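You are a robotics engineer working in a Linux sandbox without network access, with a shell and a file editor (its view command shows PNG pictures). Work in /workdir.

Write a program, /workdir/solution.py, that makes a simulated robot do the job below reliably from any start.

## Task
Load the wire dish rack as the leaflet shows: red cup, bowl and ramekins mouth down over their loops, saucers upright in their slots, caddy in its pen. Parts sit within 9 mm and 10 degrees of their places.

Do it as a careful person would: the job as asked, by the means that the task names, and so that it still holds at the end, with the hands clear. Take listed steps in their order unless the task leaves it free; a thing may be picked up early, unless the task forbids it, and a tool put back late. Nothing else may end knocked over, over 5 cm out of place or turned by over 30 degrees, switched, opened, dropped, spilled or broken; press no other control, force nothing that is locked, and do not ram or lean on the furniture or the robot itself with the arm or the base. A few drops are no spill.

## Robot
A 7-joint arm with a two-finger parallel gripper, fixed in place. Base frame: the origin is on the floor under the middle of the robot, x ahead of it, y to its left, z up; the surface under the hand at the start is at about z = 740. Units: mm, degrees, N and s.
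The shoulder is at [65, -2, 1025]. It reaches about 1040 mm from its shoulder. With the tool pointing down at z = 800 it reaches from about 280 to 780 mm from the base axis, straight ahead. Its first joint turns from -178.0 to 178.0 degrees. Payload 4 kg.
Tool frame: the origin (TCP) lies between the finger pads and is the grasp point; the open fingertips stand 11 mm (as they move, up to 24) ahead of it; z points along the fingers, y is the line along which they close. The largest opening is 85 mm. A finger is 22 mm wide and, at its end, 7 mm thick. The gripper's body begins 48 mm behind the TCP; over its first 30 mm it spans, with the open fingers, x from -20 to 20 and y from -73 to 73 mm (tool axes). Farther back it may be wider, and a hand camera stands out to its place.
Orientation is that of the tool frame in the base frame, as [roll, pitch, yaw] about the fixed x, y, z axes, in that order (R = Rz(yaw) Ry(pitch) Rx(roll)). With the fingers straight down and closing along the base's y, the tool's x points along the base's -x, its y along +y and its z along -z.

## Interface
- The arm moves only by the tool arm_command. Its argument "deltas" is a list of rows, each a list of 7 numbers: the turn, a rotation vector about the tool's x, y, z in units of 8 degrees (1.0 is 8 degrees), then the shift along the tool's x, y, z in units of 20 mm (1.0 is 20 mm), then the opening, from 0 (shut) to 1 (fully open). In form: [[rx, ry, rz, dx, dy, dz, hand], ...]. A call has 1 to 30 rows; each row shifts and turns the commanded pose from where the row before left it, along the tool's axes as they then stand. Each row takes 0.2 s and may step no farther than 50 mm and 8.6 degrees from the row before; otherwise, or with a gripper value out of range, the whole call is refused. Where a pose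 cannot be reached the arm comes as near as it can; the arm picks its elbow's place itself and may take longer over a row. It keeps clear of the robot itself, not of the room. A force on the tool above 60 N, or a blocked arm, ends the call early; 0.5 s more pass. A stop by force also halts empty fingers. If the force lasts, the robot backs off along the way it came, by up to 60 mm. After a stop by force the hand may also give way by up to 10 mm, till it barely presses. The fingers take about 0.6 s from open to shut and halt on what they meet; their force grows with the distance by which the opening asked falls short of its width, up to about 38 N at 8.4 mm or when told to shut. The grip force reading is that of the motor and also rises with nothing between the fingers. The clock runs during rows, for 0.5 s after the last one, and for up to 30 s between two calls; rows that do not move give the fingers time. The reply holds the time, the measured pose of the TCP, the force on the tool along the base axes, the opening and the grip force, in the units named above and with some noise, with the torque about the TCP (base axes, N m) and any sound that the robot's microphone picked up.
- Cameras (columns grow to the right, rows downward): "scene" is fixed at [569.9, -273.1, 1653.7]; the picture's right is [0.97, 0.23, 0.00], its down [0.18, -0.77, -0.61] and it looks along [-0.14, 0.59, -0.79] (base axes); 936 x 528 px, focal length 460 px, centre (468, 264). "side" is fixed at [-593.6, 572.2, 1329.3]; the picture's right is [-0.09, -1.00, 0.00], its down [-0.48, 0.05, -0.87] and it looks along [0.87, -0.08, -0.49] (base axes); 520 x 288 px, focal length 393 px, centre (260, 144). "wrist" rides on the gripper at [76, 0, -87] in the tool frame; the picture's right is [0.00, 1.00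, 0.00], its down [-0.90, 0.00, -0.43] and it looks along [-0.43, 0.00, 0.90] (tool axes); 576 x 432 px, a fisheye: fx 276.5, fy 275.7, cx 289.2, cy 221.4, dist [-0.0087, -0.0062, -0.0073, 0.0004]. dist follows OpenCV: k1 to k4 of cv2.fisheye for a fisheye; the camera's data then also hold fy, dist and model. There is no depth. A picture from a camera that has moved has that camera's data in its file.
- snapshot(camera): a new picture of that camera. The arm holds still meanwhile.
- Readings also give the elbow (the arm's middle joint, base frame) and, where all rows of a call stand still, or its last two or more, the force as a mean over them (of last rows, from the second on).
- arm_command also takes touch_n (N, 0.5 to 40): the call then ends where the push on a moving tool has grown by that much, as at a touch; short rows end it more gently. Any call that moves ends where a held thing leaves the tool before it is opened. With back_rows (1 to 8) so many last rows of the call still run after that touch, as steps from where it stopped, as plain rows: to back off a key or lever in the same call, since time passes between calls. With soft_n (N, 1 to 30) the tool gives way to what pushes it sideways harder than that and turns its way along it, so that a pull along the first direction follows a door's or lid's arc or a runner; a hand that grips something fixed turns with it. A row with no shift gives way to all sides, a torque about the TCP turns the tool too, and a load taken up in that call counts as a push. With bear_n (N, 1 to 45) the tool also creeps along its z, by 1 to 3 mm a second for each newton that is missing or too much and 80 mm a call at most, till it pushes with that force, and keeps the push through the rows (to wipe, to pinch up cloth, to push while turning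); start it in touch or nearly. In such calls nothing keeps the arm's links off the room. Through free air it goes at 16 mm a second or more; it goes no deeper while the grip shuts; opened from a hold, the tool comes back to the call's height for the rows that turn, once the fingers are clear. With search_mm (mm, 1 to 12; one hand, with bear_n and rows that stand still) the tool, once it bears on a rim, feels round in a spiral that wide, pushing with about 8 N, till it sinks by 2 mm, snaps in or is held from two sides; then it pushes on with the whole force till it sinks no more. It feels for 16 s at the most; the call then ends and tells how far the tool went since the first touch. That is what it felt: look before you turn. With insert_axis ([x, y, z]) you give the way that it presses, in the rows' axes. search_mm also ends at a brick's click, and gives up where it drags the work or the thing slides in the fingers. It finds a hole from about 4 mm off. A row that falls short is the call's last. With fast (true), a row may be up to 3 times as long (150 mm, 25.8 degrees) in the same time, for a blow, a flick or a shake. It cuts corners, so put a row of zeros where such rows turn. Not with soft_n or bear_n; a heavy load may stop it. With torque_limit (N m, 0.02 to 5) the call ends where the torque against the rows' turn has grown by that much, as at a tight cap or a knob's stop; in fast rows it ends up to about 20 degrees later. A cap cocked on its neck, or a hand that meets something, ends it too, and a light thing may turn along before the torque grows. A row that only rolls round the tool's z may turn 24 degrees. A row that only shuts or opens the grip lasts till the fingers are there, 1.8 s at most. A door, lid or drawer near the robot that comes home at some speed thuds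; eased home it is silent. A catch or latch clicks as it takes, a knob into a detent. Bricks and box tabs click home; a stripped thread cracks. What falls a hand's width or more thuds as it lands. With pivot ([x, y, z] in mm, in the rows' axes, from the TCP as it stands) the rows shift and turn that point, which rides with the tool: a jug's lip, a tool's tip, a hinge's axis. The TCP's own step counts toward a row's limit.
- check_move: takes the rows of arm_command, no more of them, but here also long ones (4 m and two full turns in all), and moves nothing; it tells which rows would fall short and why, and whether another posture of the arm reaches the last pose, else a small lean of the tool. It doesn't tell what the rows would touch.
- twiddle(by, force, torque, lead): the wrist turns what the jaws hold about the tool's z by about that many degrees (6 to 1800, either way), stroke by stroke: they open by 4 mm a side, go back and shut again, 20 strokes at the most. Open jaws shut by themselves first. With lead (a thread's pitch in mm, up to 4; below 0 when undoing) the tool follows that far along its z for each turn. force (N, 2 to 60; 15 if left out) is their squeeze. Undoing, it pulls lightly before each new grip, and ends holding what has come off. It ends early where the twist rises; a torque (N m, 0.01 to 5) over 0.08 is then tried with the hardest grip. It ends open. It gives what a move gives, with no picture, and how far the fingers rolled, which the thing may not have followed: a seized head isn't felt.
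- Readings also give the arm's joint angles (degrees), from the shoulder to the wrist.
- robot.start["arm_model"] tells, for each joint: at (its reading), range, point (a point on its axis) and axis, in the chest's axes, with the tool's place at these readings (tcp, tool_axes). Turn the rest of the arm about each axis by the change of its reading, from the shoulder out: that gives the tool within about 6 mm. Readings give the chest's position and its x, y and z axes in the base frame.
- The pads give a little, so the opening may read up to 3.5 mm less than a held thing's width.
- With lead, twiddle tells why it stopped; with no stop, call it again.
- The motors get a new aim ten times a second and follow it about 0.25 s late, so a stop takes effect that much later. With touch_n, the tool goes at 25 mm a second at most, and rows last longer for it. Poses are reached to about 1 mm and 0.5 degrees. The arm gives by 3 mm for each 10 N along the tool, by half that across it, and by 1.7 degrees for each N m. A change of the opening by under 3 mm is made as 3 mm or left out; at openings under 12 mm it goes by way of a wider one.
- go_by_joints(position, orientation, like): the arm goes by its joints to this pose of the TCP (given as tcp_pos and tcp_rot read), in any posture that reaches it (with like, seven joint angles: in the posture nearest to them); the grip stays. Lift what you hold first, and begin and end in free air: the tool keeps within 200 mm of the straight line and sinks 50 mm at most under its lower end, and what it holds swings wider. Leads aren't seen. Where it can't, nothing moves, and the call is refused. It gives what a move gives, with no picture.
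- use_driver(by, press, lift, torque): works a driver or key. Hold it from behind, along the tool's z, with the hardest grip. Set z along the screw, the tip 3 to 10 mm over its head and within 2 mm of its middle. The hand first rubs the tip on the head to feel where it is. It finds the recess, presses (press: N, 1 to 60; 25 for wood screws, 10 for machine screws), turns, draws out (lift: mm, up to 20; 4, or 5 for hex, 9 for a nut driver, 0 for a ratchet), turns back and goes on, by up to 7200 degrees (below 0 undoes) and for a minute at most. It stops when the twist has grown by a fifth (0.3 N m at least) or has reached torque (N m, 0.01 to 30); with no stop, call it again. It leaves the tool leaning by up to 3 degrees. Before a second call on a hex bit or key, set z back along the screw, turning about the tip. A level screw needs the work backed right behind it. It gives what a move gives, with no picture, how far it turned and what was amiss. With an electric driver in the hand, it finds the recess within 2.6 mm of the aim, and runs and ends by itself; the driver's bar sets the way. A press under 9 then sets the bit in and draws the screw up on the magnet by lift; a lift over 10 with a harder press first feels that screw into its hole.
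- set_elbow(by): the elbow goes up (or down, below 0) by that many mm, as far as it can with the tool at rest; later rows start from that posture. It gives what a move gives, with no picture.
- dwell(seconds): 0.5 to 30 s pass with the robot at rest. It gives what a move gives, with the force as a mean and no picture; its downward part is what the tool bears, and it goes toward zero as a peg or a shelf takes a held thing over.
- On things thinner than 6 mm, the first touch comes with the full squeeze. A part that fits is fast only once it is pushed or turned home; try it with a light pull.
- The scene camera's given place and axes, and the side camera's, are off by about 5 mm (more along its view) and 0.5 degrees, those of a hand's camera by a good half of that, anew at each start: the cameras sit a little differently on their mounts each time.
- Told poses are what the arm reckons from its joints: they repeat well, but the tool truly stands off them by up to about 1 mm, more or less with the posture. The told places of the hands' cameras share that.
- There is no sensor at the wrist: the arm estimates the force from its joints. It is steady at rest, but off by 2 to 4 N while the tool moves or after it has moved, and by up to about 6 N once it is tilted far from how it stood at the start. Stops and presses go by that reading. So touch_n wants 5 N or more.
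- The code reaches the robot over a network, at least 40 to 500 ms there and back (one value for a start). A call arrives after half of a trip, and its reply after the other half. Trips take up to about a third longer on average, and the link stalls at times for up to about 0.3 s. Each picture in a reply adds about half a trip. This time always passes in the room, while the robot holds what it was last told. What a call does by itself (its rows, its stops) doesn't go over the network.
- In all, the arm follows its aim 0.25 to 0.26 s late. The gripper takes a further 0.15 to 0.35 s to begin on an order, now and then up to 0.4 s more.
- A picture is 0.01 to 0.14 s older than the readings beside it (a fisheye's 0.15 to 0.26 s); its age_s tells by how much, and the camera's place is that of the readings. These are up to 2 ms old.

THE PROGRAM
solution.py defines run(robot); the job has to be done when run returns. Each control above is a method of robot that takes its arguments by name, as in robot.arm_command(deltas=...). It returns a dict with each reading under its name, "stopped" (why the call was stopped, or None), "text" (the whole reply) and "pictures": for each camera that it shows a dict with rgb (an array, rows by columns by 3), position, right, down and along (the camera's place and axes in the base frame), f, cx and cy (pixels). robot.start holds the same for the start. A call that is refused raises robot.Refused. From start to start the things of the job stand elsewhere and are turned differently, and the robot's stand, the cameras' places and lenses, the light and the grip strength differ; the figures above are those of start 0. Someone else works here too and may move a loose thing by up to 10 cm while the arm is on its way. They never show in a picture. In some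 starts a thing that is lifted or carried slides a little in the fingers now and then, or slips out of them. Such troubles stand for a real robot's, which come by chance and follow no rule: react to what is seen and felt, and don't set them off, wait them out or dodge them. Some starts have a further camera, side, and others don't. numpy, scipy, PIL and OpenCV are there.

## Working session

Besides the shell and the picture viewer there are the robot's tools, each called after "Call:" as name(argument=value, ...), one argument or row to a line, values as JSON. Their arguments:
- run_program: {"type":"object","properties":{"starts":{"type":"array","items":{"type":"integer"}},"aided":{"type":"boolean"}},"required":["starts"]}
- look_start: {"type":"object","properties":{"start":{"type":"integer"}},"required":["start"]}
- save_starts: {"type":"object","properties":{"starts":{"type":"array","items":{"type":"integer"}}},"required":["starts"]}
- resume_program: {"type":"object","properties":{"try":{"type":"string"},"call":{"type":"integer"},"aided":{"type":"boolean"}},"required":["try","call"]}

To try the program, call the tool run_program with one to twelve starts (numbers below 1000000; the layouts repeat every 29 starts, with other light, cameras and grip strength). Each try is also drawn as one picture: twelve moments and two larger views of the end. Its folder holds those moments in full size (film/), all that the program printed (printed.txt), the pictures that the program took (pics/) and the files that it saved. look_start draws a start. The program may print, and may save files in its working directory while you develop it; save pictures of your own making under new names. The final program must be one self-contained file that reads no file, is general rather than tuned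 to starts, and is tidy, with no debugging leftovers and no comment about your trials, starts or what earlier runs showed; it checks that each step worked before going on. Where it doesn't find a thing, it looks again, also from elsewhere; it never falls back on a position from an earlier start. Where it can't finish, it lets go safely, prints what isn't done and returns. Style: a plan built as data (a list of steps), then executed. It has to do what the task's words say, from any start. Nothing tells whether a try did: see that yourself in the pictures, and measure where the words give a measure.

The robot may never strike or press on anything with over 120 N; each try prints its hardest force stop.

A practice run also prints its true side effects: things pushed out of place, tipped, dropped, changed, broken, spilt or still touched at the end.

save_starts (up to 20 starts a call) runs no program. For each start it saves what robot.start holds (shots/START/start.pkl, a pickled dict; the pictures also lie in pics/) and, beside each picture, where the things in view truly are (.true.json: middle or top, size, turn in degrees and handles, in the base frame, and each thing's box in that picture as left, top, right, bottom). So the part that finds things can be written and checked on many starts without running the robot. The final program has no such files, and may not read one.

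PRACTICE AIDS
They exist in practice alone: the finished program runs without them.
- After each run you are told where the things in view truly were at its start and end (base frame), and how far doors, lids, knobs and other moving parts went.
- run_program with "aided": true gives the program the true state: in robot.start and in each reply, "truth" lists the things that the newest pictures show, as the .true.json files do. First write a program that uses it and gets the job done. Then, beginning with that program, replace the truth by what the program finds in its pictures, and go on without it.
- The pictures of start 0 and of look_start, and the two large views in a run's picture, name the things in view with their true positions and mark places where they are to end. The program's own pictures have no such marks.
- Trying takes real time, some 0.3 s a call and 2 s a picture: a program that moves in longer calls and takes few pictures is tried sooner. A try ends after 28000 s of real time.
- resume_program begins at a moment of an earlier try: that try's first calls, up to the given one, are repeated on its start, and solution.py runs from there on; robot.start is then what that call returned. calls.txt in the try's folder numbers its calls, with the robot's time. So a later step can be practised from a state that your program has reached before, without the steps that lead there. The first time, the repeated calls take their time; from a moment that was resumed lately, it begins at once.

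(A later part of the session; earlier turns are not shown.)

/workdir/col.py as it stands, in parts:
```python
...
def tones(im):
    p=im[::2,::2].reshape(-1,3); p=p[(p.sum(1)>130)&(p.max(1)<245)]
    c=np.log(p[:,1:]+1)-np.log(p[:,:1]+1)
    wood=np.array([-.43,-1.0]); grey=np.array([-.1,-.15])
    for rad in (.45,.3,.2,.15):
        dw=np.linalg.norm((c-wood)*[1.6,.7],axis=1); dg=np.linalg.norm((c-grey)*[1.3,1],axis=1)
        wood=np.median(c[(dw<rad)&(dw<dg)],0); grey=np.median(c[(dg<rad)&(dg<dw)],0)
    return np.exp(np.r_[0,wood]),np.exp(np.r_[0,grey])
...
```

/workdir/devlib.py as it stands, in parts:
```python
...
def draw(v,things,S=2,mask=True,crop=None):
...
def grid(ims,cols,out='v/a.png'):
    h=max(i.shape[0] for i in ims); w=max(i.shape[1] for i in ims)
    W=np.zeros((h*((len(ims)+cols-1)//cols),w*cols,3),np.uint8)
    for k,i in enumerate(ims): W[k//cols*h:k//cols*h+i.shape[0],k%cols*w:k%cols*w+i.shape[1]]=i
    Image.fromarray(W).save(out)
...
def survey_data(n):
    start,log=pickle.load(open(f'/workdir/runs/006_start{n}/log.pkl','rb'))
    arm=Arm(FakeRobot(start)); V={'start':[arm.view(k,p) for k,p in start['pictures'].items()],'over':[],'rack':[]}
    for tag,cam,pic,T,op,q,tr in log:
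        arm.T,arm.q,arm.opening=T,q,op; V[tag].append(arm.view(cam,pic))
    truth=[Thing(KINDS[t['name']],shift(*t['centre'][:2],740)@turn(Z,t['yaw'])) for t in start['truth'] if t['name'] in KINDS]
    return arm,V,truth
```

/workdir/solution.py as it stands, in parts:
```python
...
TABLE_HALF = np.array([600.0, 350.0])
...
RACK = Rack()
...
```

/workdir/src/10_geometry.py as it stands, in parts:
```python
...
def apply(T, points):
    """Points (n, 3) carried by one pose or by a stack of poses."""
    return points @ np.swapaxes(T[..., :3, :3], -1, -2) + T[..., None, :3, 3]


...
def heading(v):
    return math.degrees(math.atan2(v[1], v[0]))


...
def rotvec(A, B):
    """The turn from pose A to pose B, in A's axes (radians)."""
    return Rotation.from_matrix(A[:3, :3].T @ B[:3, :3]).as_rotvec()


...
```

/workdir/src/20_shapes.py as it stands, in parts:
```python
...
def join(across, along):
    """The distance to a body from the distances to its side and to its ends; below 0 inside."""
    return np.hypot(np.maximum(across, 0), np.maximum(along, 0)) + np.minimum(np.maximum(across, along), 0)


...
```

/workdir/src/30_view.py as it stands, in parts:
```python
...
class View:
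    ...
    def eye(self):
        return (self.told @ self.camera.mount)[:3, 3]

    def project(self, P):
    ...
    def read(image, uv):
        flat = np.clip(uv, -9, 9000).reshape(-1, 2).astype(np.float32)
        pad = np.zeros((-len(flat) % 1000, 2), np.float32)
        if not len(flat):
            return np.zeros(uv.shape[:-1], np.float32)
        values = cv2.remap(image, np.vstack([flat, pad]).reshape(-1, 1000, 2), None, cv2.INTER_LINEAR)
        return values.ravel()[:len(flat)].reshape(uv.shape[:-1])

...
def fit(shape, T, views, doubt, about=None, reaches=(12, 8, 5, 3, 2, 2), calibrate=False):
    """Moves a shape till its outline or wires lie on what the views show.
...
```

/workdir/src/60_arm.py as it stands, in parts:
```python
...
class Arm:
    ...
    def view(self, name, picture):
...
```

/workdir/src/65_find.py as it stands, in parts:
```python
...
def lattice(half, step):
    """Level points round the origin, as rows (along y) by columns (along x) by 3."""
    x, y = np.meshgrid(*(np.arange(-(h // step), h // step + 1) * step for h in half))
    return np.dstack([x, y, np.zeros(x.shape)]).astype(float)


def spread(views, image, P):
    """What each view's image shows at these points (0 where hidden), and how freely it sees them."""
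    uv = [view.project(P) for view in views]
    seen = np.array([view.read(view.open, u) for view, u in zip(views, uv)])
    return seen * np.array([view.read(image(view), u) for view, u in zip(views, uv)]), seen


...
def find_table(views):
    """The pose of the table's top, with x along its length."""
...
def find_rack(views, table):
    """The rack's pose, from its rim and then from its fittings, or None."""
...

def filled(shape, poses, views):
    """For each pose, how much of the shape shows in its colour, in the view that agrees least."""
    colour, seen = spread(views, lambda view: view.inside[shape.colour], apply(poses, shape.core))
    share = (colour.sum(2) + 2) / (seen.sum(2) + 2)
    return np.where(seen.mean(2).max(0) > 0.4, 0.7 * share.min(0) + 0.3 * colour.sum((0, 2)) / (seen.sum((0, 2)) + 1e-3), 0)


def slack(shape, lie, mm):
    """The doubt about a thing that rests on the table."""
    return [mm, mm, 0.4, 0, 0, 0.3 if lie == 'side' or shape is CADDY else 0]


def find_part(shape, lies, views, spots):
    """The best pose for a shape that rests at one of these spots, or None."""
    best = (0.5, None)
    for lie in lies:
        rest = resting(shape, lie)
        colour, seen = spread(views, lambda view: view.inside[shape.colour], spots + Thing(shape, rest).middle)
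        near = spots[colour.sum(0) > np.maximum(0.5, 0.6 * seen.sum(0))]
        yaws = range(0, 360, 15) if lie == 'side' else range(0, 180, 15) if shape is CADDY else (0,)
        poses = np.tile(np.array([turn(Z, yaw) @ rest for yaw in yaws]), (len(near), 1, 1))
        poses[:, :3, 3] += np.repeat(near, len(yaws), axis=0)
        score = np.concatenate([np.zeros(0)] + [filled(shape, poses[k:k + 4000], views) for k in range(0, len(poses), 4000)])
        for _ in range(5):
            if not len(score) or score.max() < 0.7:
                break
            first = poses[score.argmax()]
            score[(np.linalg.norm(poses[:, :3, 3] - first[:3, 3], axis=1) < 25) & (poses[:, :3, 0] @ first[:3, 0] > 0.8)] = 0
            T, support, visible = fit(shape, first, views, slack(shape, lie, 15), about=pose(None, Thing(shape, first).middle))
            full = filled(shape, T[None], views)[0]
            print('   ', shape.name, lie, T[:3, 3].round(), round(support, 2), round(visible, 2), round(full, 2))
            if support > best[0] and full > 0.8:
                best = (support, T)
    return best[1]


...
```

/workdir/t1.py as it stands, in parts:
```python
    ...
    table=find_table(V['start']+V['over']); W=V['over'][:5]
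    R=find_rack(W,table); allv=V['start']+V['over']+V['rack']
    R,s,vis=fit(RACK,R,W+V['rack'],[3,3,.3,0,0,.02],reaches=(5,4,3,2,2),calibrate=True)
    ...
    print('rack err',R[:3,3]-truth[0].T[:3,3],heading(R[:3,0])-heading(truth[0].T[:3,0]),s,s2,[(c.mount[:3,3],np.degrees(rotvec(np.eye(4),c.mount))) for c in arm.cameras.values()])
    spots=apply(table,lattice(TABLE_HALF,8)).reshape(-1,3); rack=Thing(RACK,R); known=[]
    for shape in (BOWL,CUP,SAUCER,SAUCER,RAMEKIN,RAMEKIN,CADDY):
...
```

```bash
cd /workdir; python3 - <<'E'
p='src/65_find.py'; s=open(p).read()
a=s.index('def filled'); b=s.index('def slack')
s=s[:a]+'''def filled(shape, poses, views, grow=1.0):
    """For each pose, how much of the shape, grown about its middle, shows in its colour."""
    middle = shape.core.mean(0)
    colour, seen = spread(views, lambda view: view.inside[shape.colour], apply(poses, middle + grow * (shape.core - middle)))
    return colour.sum((0, 2)) / np.maximum(seen.sum((0, 2)), 0.4 * len(shape.core))


'''+s[b:]
s=s.replace('''        score = np.concatenate([np.zeros(0)] + [filled(shape, poses[k:k + 4000], views) for k in range(0, len(poses), 4000)])
        for _ in range(5):
            if not len(score) or score.max() < 0.7:
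                break
''','''        score = np.zeros(len(poses))
        for k in range(0, len(poses), 4000):
            score[k:k + 4000] = filled(shape, poses[k:k + 4000], views) - 0.5 * filled(shape, poses[k:k + 4000], views, 1.7)
        for _ in range(4):
            if not len(score) or score.max() < 0.55:
                break
''')
s=s.replace("round(full, 2))","round(full, 2), round(score.max(), 2))")
open(p,'w').write(s)
p='t1.py'; s=open(p).read()
s=s.replace("R=find_rack(W,table);","R=find_rack(W,table); R=find_rack(W+V['rack'],table);").replace("lattice(TABLE_HALF,8)","lattice(TABLE_HALF-20,8)")
open(p,'w').write(s)
E
python3 t1.py 0 1 4 8 9 14 17 18 22 23 24 28 > o.txt; grep -v '^    ' o.txt | cut -c1-70 | awk '/^==/{printf "\n"} {printf "%s | ", $0}' | sed 's/np.float64//g; s/  */ /g'; echo; awk '/^    /{print $1, $(NF-3), $(NF-1)}' o.txt | sort | uniq | awk '$2>0.3 && $2<0.75' | tr '\n' ';'
```

```text
== 0 | rack [(0.81), (0.74)] | rack [(0.57), (0.5)] | rack err [ 0.1 -1.37 0.97] -0.4302843088183721 0.8590592022893937 0. | bowl [ 1.25 -0.04 -0.04] | cup [ 0.09 -0.72 0.39] | saucer [-0.29 -1.32 0.18] | saucer [-0.37 -1. 0.4 ] | ramekin [ 0.22 -1.01 -0.11] | ramekin [ 0.93 -0.35 -0.41] | caddy [-3.03 3.04 0.05] -2.4963772959070525 | 2 3.7374651432037354 | 
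== 1 | rack [(0.76), (0.67)] | rack [(0.82), (0.7)] | rack err [-0.49 0.86 0.73] -0.107333388420642 0.8370607028753994 0.8 | bowl [0.03 0.97 0.47] | cup [-0.38 1.6 1.41] | saucer [-0.36 1.27 -0.22] | saucer [-0.22 1.54 -0.37] | ramekin [-0.57 0.78 1.12] | ramekin [-0.13 0.54 1.07] | caddy [-0.3 1.86 0.61] 1.9140493303960966 | 2 3.2748615741729736 | 
== 4 | rack [(0.81), (0.68)] | rack [(0.64), (0.55)] | rack err [-0.09 -0.13 1.06] 0.3590870072429624 0.8562756108665959 0.6 | MISSING bowl | cup [-0.19 0.65 0.48] | saucer [-0.26 0.04 -0.08] | saucer [-0.06 -0.41 -0.08] | ramekin [-0.83 -0.18 0.49] | ramekin [-0.59 0.42 0.6 ] | caddy [-1.5 -0.05 0.37] -1.7104045356287543 | 4 3.9020392894744873 | 
== 8 | rack [(0.7), (0.82)] | rack [(0.49), (0.59)] | rack err [-0.56 -1.08 -0.7 ] -0.01962507541254155 0.8801922416752489 0 | MISSING bowl | MISSING cup | saucer [-0.61 0.14 -0.83] | saucer [-1.08 0.29 -0.12] | ramekin [-0.52 -1.36 -0.49] | ramekin [-0.19 -1.76 -0.27] | MISSING caddy | 8 3.7611122131347656 | 
== 9 | rack [(0.69), (0.57)] | rack [(0.46), (0.42)] | rack err [ 0.42 -0.23 0.01] 0.46202437555307085 0.8489539037251234 0. | bowl [ 0.16 -0.8 -0.08] | cup [ 0.38 -0.59 0.1 ] | saucer [ 0.25 -1.02 -0.64] | saucer [-0.16 -0.61 -0.32] | ramekin [ 1.02 -0.85 -0.05] | ramekin [ 0.5 -0.49 -0.06] | MISSING caddy | 10 3.8949027061462402 | 
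== 14 | rack [(0.44), (0.48)] | rack [(0.35), (0.36)] | 
bowl 0.32 0.93;bowl 0.43 0.95;bowl 0.48 0.9;bowl 0.57 0.94;bowl 0.72 0.99;caddy 0.35 0.82;caddy 0.36 0.81;caddy 0.36 0.85;caddy 0.37 0.75;caddy 0.37 0.84;caddy 0.62 0.85;caddy 0.67 0.82;caddy 0.73 0.93;cup 0.32 0.9;cup 0.48 0.84;cup 0.48 0.87;cup 0.52 0.93;cup 0.68 0.95;cup 0.71 0.92;ramekin 0.31 0.95;ramekin 0.34 0.97;ramekin 0.55 0.87;ramekin 0.57 0.87;ramekin 0.61 0.85;ramekin 0.66 0.97;ramekin 0.72 0.97;ramekin 0.73 0.95;saucer 0.35 0.98;saucer 0.39 0.92;saucer 0.57 0.85;saucer 0.61 0.87;saucer 0.62 0.93;saucer 0.7 0.97;Traceback (most recent call last):
  File "/workdir/t1.py", line 8, in <module>
    R,s,vis=fit(RACK,R,W+V['rack'],[3,3,.3,0,0,.02],reaches=(5,4,3,2,2),calibrate=True)
            ~~~^^^^^^^^^^^^^^^^^^^^^^^^^^^^^^^^^^^^^^^^^^^^^^^^^^^^^^^^^^^^^^^^^^^^^^^^
  File "<string>", line 450, in fit
TypeError: 'NoneType' object is not subscriptable
```

View /workdir/v/a.png

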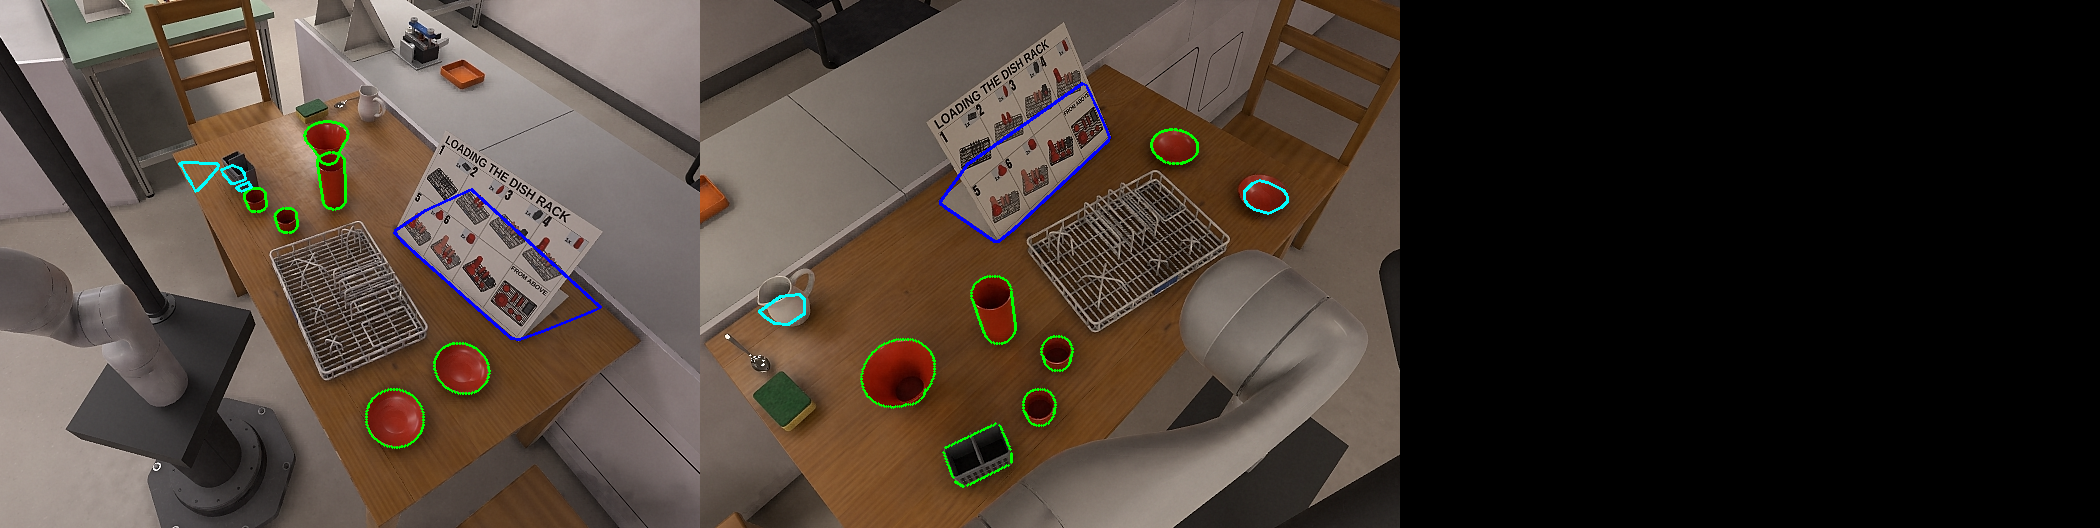

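```bash
cd /workdir; cat > t2.py <<'E'
from devlib import *
ims=[]
g=lambda a:np.dstack([np.clip(a*255,0,255).astype(np.uint8)]*3)
for n in map(int,sys.argv[1:]):
    arm,V,truth=survey_data(n); W=V['over'][:5]
    R,s,vis=fit(RACK,truth[0].T,W+V['rack'],[3,3,.3,0,0,.02],reaches=(5,4,3,2,2),calibrate=True)
    allv=V['start']+V['over']+V['rack']; fixed=[v for v in allv if not v.camera.on_hand]
    R,s2,vis=fit(RACK,R,fixed,[0]*6,reaches=(12,10,8,6,4,3,3),calibrate=True)
    print(n,s,s2,[(k,c.mount[:3,3],np.degrees(rotvec(np.eye(4),c.mount)),c.tones.ravel()) for k,c in arm.cameras.items()])
    for t in truth[1:]:
        print('  ',t.shape.name,' '.join('%.2f/%.1f'%fit(t.shape,t.T,[v],[0]*6,reaches=(3,))[1:] for v in allv))
    for v in fixed:
        im=draw(v,[(t.shape,t.T) for t in truth[1:]],S=1,mask=False); c=v.project(truth[1].T[:3,3]).astype(int)
        h=130 if im.shape[1]>600 else 65
        im=np.pad(im,((200,200),(200,200),(0,0)))[c[1]+200-h:c[1]+200+h,c[0]+200-h:c[0]+200+h]
        ims.append(cv2.resize(im,(520,520)))
grid(ims,3)
E
python3 t2.py 8 4
```

```text
8 0.8772742876759355 0.49111036564911104 [('scene', array([-0.49,  0.84, -4.63]), array([0.17, 0.07, 0.11]), array([-0.39, -1.03, -0.06, -0.1 ], dtype=float32)), ('wrist', array([ 0.64,  1.35, -4.59]), array([ 0.03,  0.37, -0.18]), array([-0.44, -1.07, -0.13, -0.26], dtype=float32)), ('side', array([-0.12, -0.57,  2.05]), array([ 0.01,  0.01, -0.09]), array([-0.37, -0.79, -0.11, -0.19], dtype=float32))]
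   cup 0.04/1.0 0.99/1.0 0.10/1.0 1.00/1.0 0.00/0.0 0.00/0.0 0.00/0.0 0.00/0.0 0.04/1.0 0.00/0.0 1.00/0.5 0.00/0.0
   bowl 0.11/1.0 0.99/1.0 0.22/1.0 1.00/1.0 0.00/0.0 0.00/0.0 0.00/0.0 0.00/0.0 0.12/1.0 0.00/0.0 0.00/0.0 0.00/0.0
   ramekin 0.08/1.0 1.00/1.0 0.17/1.0 0.96/1.0 0.89/1.0 0.00/0.0 0.00/0.0 0.00/0.0 0.07/1.0 0.00/0.0 1.00/1.0 0.77/0.5
   saucer 0.18/1.0 0.00/0.0 0.21/1.0 0.00/0.0 1.00/1.0 1.00/1.0 1.00/0.7 0.00/0.0 0.16/1.0 0.32/0.5 0.99/1.0 0.00/0.0
   ramekin 0.08/1.0 0.85/1.0 0.15/1.0 1.00/1.0 0.81/0.2 0.00/0.0 0.00/0.0 0.00/0.0 0.08/1.0 0.00/0.0 0.96/1.0 0.12/0.2
   saucer 0.22/1.0 0.00/0.0 0.12/1.0 0.72/1.0 1.00/1.0 1.00/1.0 0.00/0.0 0.00/0.0 0.20/1.0 0.00/0.3 1.00/0.6 0.00/0.0
   caddy 0.00/1.0 0.68/0.8 0.15/1.0 0.92/1.0 0.00/0.0 0.00/0.0 0.00/0.0 0.00/0.0 0.00/1.0 0.00/0.0 0.60/1.0 1.00/0.0
4 0.8555589307411907 0.6405859235441229 [('scene', array([ 2.12, -1.15,  6.37]), array([-0.07,  0.1 , -0.18]), array([-0.43, -1.05, -0.08, -0.09], dtype=float32)), ('wrist', array([ 1.22, -1.22,  2.42]), array([ 0.23, -0.04, -0.47]), array([-0.32, -0.67, -0.04, -0.03], dtype=float32)), ('side', array([ 0.98, -0.48,  4.02]), array([-0.1 , -0.04, -0.21]), array([-0.34, -0.81, -0.04, -0.02], dtype=float32))]
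   cup 0.08/1.0 0.97/0.6 0.75/1.0 0.00/0.0 0.00/0.0 1.00/1.0 1.00/1.0 1.00/0.7 0.10/0.8 0.00/0.0 1.00/0.3 1.00/0.0
   bowl 0.09/1.0 0.24/0.2 0.69/1.0 0.00/0.0 0.00/0.0 0.00/0.0 0.94/1.0 1.00/1.0 0.09/1.0 0.00/0.0 0.00/0.0 0.00/0.0
   ramekin 0.10/1.0 1.00/0.2 0.74/1.0 0.00/0.0 0.00/0.0 0.94/1.0 0.96/1.0 1.00/0.3 0.00/0.0 0.00/0.0 0.85/1.0 1.00/0.4
   saucer 0.20/0.9 1.00/1.0 1.00/1.0 1.00/1.0 1.00/1.0 1.00/0.4 0.00/0.0 1.00/1.0 0.20/0.9 0.64/0.4 0.97/1.0 0.00/0.0
   ramekin 0.11/1.0 0.00/0.0 0.74/1.0 0.00/0.0 0.00/0.0 0.97/0.5 1.00/1.0 1.00/1.0 0.00/0.0 0.00/0.0 0.72/1.0 0.00/0.0
   saucer 0.19/1.0 1.00/1.0 0.99/1.0 1.00/0.9 1.00/1.0 1.00/1.0 0.00/0.0 0.59/1.0 0.00/0.0 0.49/0.3 1.00/0.7 0.00/0.0
   caddy 0.16/1.0 0.00/0.0 0.59/1.0 0.00/0.0 0.00/0.0 0.00/0.0 1.00/1.0 0.88/1.0 0.14/0.5 0.00/0.0 0.47/0.8 0.00/0.0
```

View /workdir/v/a.png

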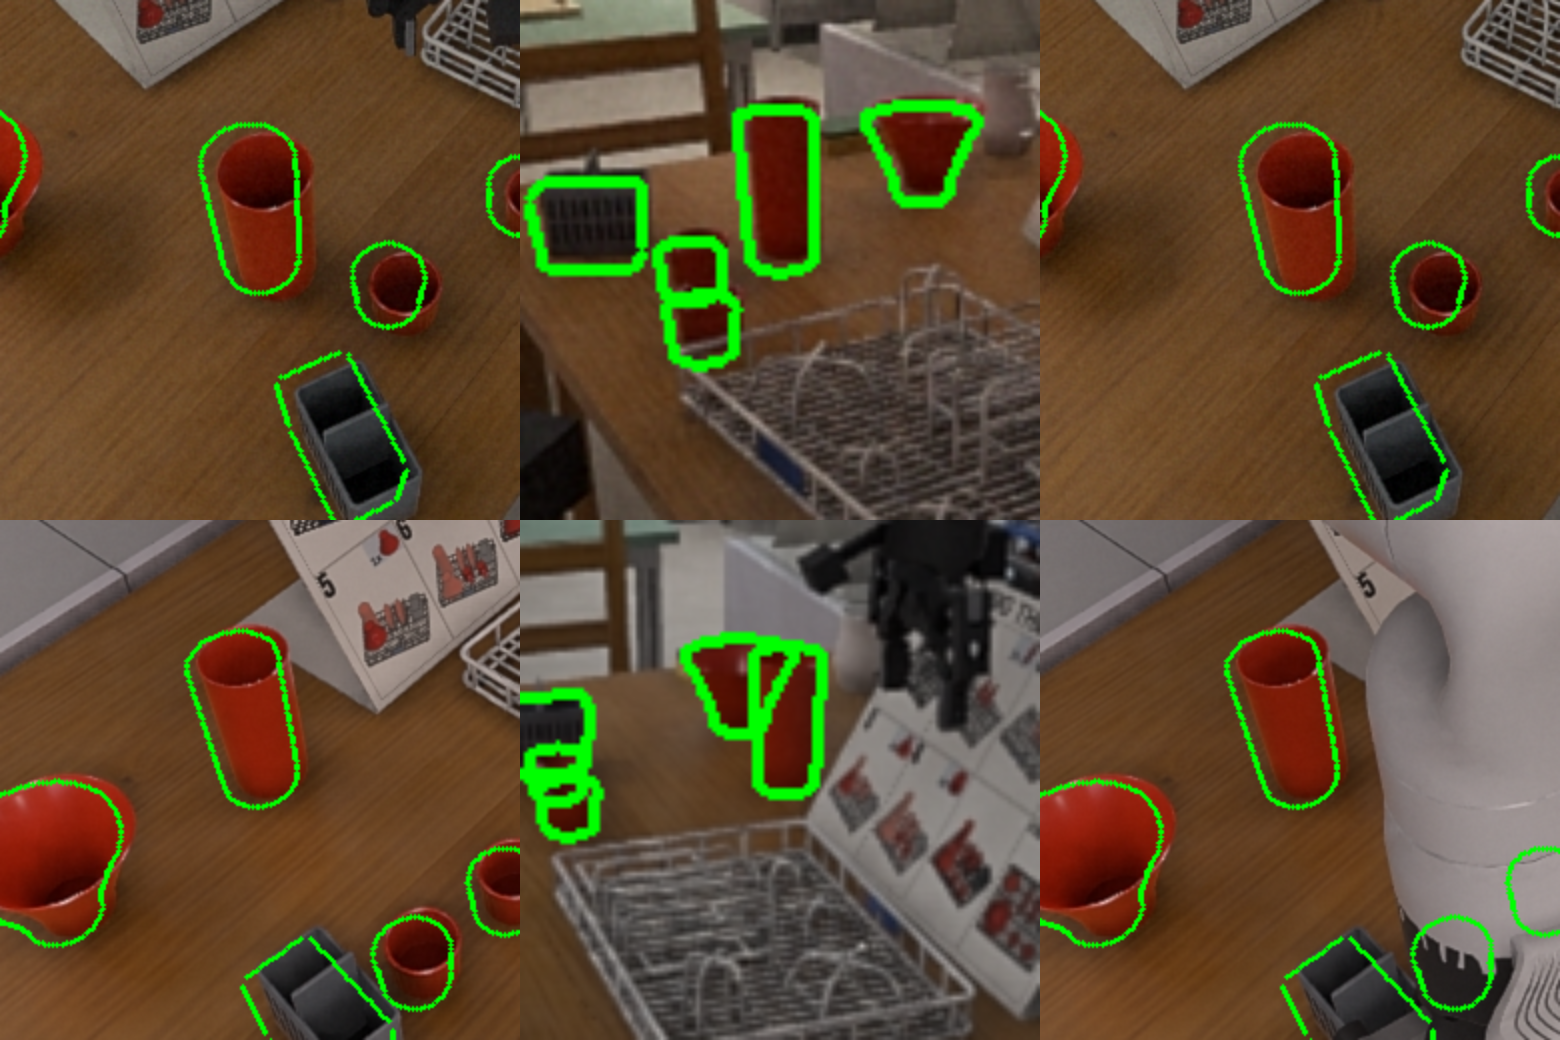

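```bash
cd /workdir; cat > t2.py <<'E'
from devlib import *
arm,V,truth=survey_data(14); W=V['over'][:5]
table=find_table(V['start']+V['over'])
R=find_rack(W,table); print(R[:3,3],heading(R[:3,0]),truth[0].T[:3,3])
print([v.level for v in W+V['rack']])
print([fit(RACK,R,[v],[0]*6,reaches=(3,))[1:] for v in W+V['rack']])
ims=[draw(v,[(RACK,R)],S=2,mask=False,crop=(100,0,450,432)) for v in W[1:3]]
R,s,vis=fit(RACK,truth[0].T,W+V['rack'],[3,3,.3,0,0,.02],reaches=(5,4,3,2,2),calibrate=True); c=arm.cameras['wrist']; print(s,c.mount[:3,3],np.degrees(rotvec(np.eye(4),c.mount)))
grid(ims,3)
E
python3 t2.py
```

```text
   rack [np.float64(0.44), np.float64(0.48)]
[ 420.28 -168.35  740.34] -87.32990884782932 [ 422. -175.  740.]
[102.27620697021484, 87.20105743408203, 99.76582336425781, 115.88477325439453, 110.5470199584961, 91.50745391845703, 91.63648223876953, 72.32093811035156]
[(np.float64(0.5287162162162162), np.float64(0.5461254612546126)), (np.float64(0.6632841328413284), np.float64(1.0)), (np.float64(0.4477296726504752), np.float64(0.8736162361623616)), (np.float64(0.32997481108312343), np.float64(0.3662361623616236)), (np.float64(0.25538971807628524), np.float64(0.5562730627306273)), (np.float64(0.23068669527896996), np.float64(0.8597785977859779)), (np.float64(0.2682926829268293), np.float64(0.9833948339483395)), (np.float64(0.25976768743400214), np.float64(0.8736162361623616))]
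0.3489504107088531 [-0.61  2.2   1.3 ] [ 0.31  0.14 -0.18]
```

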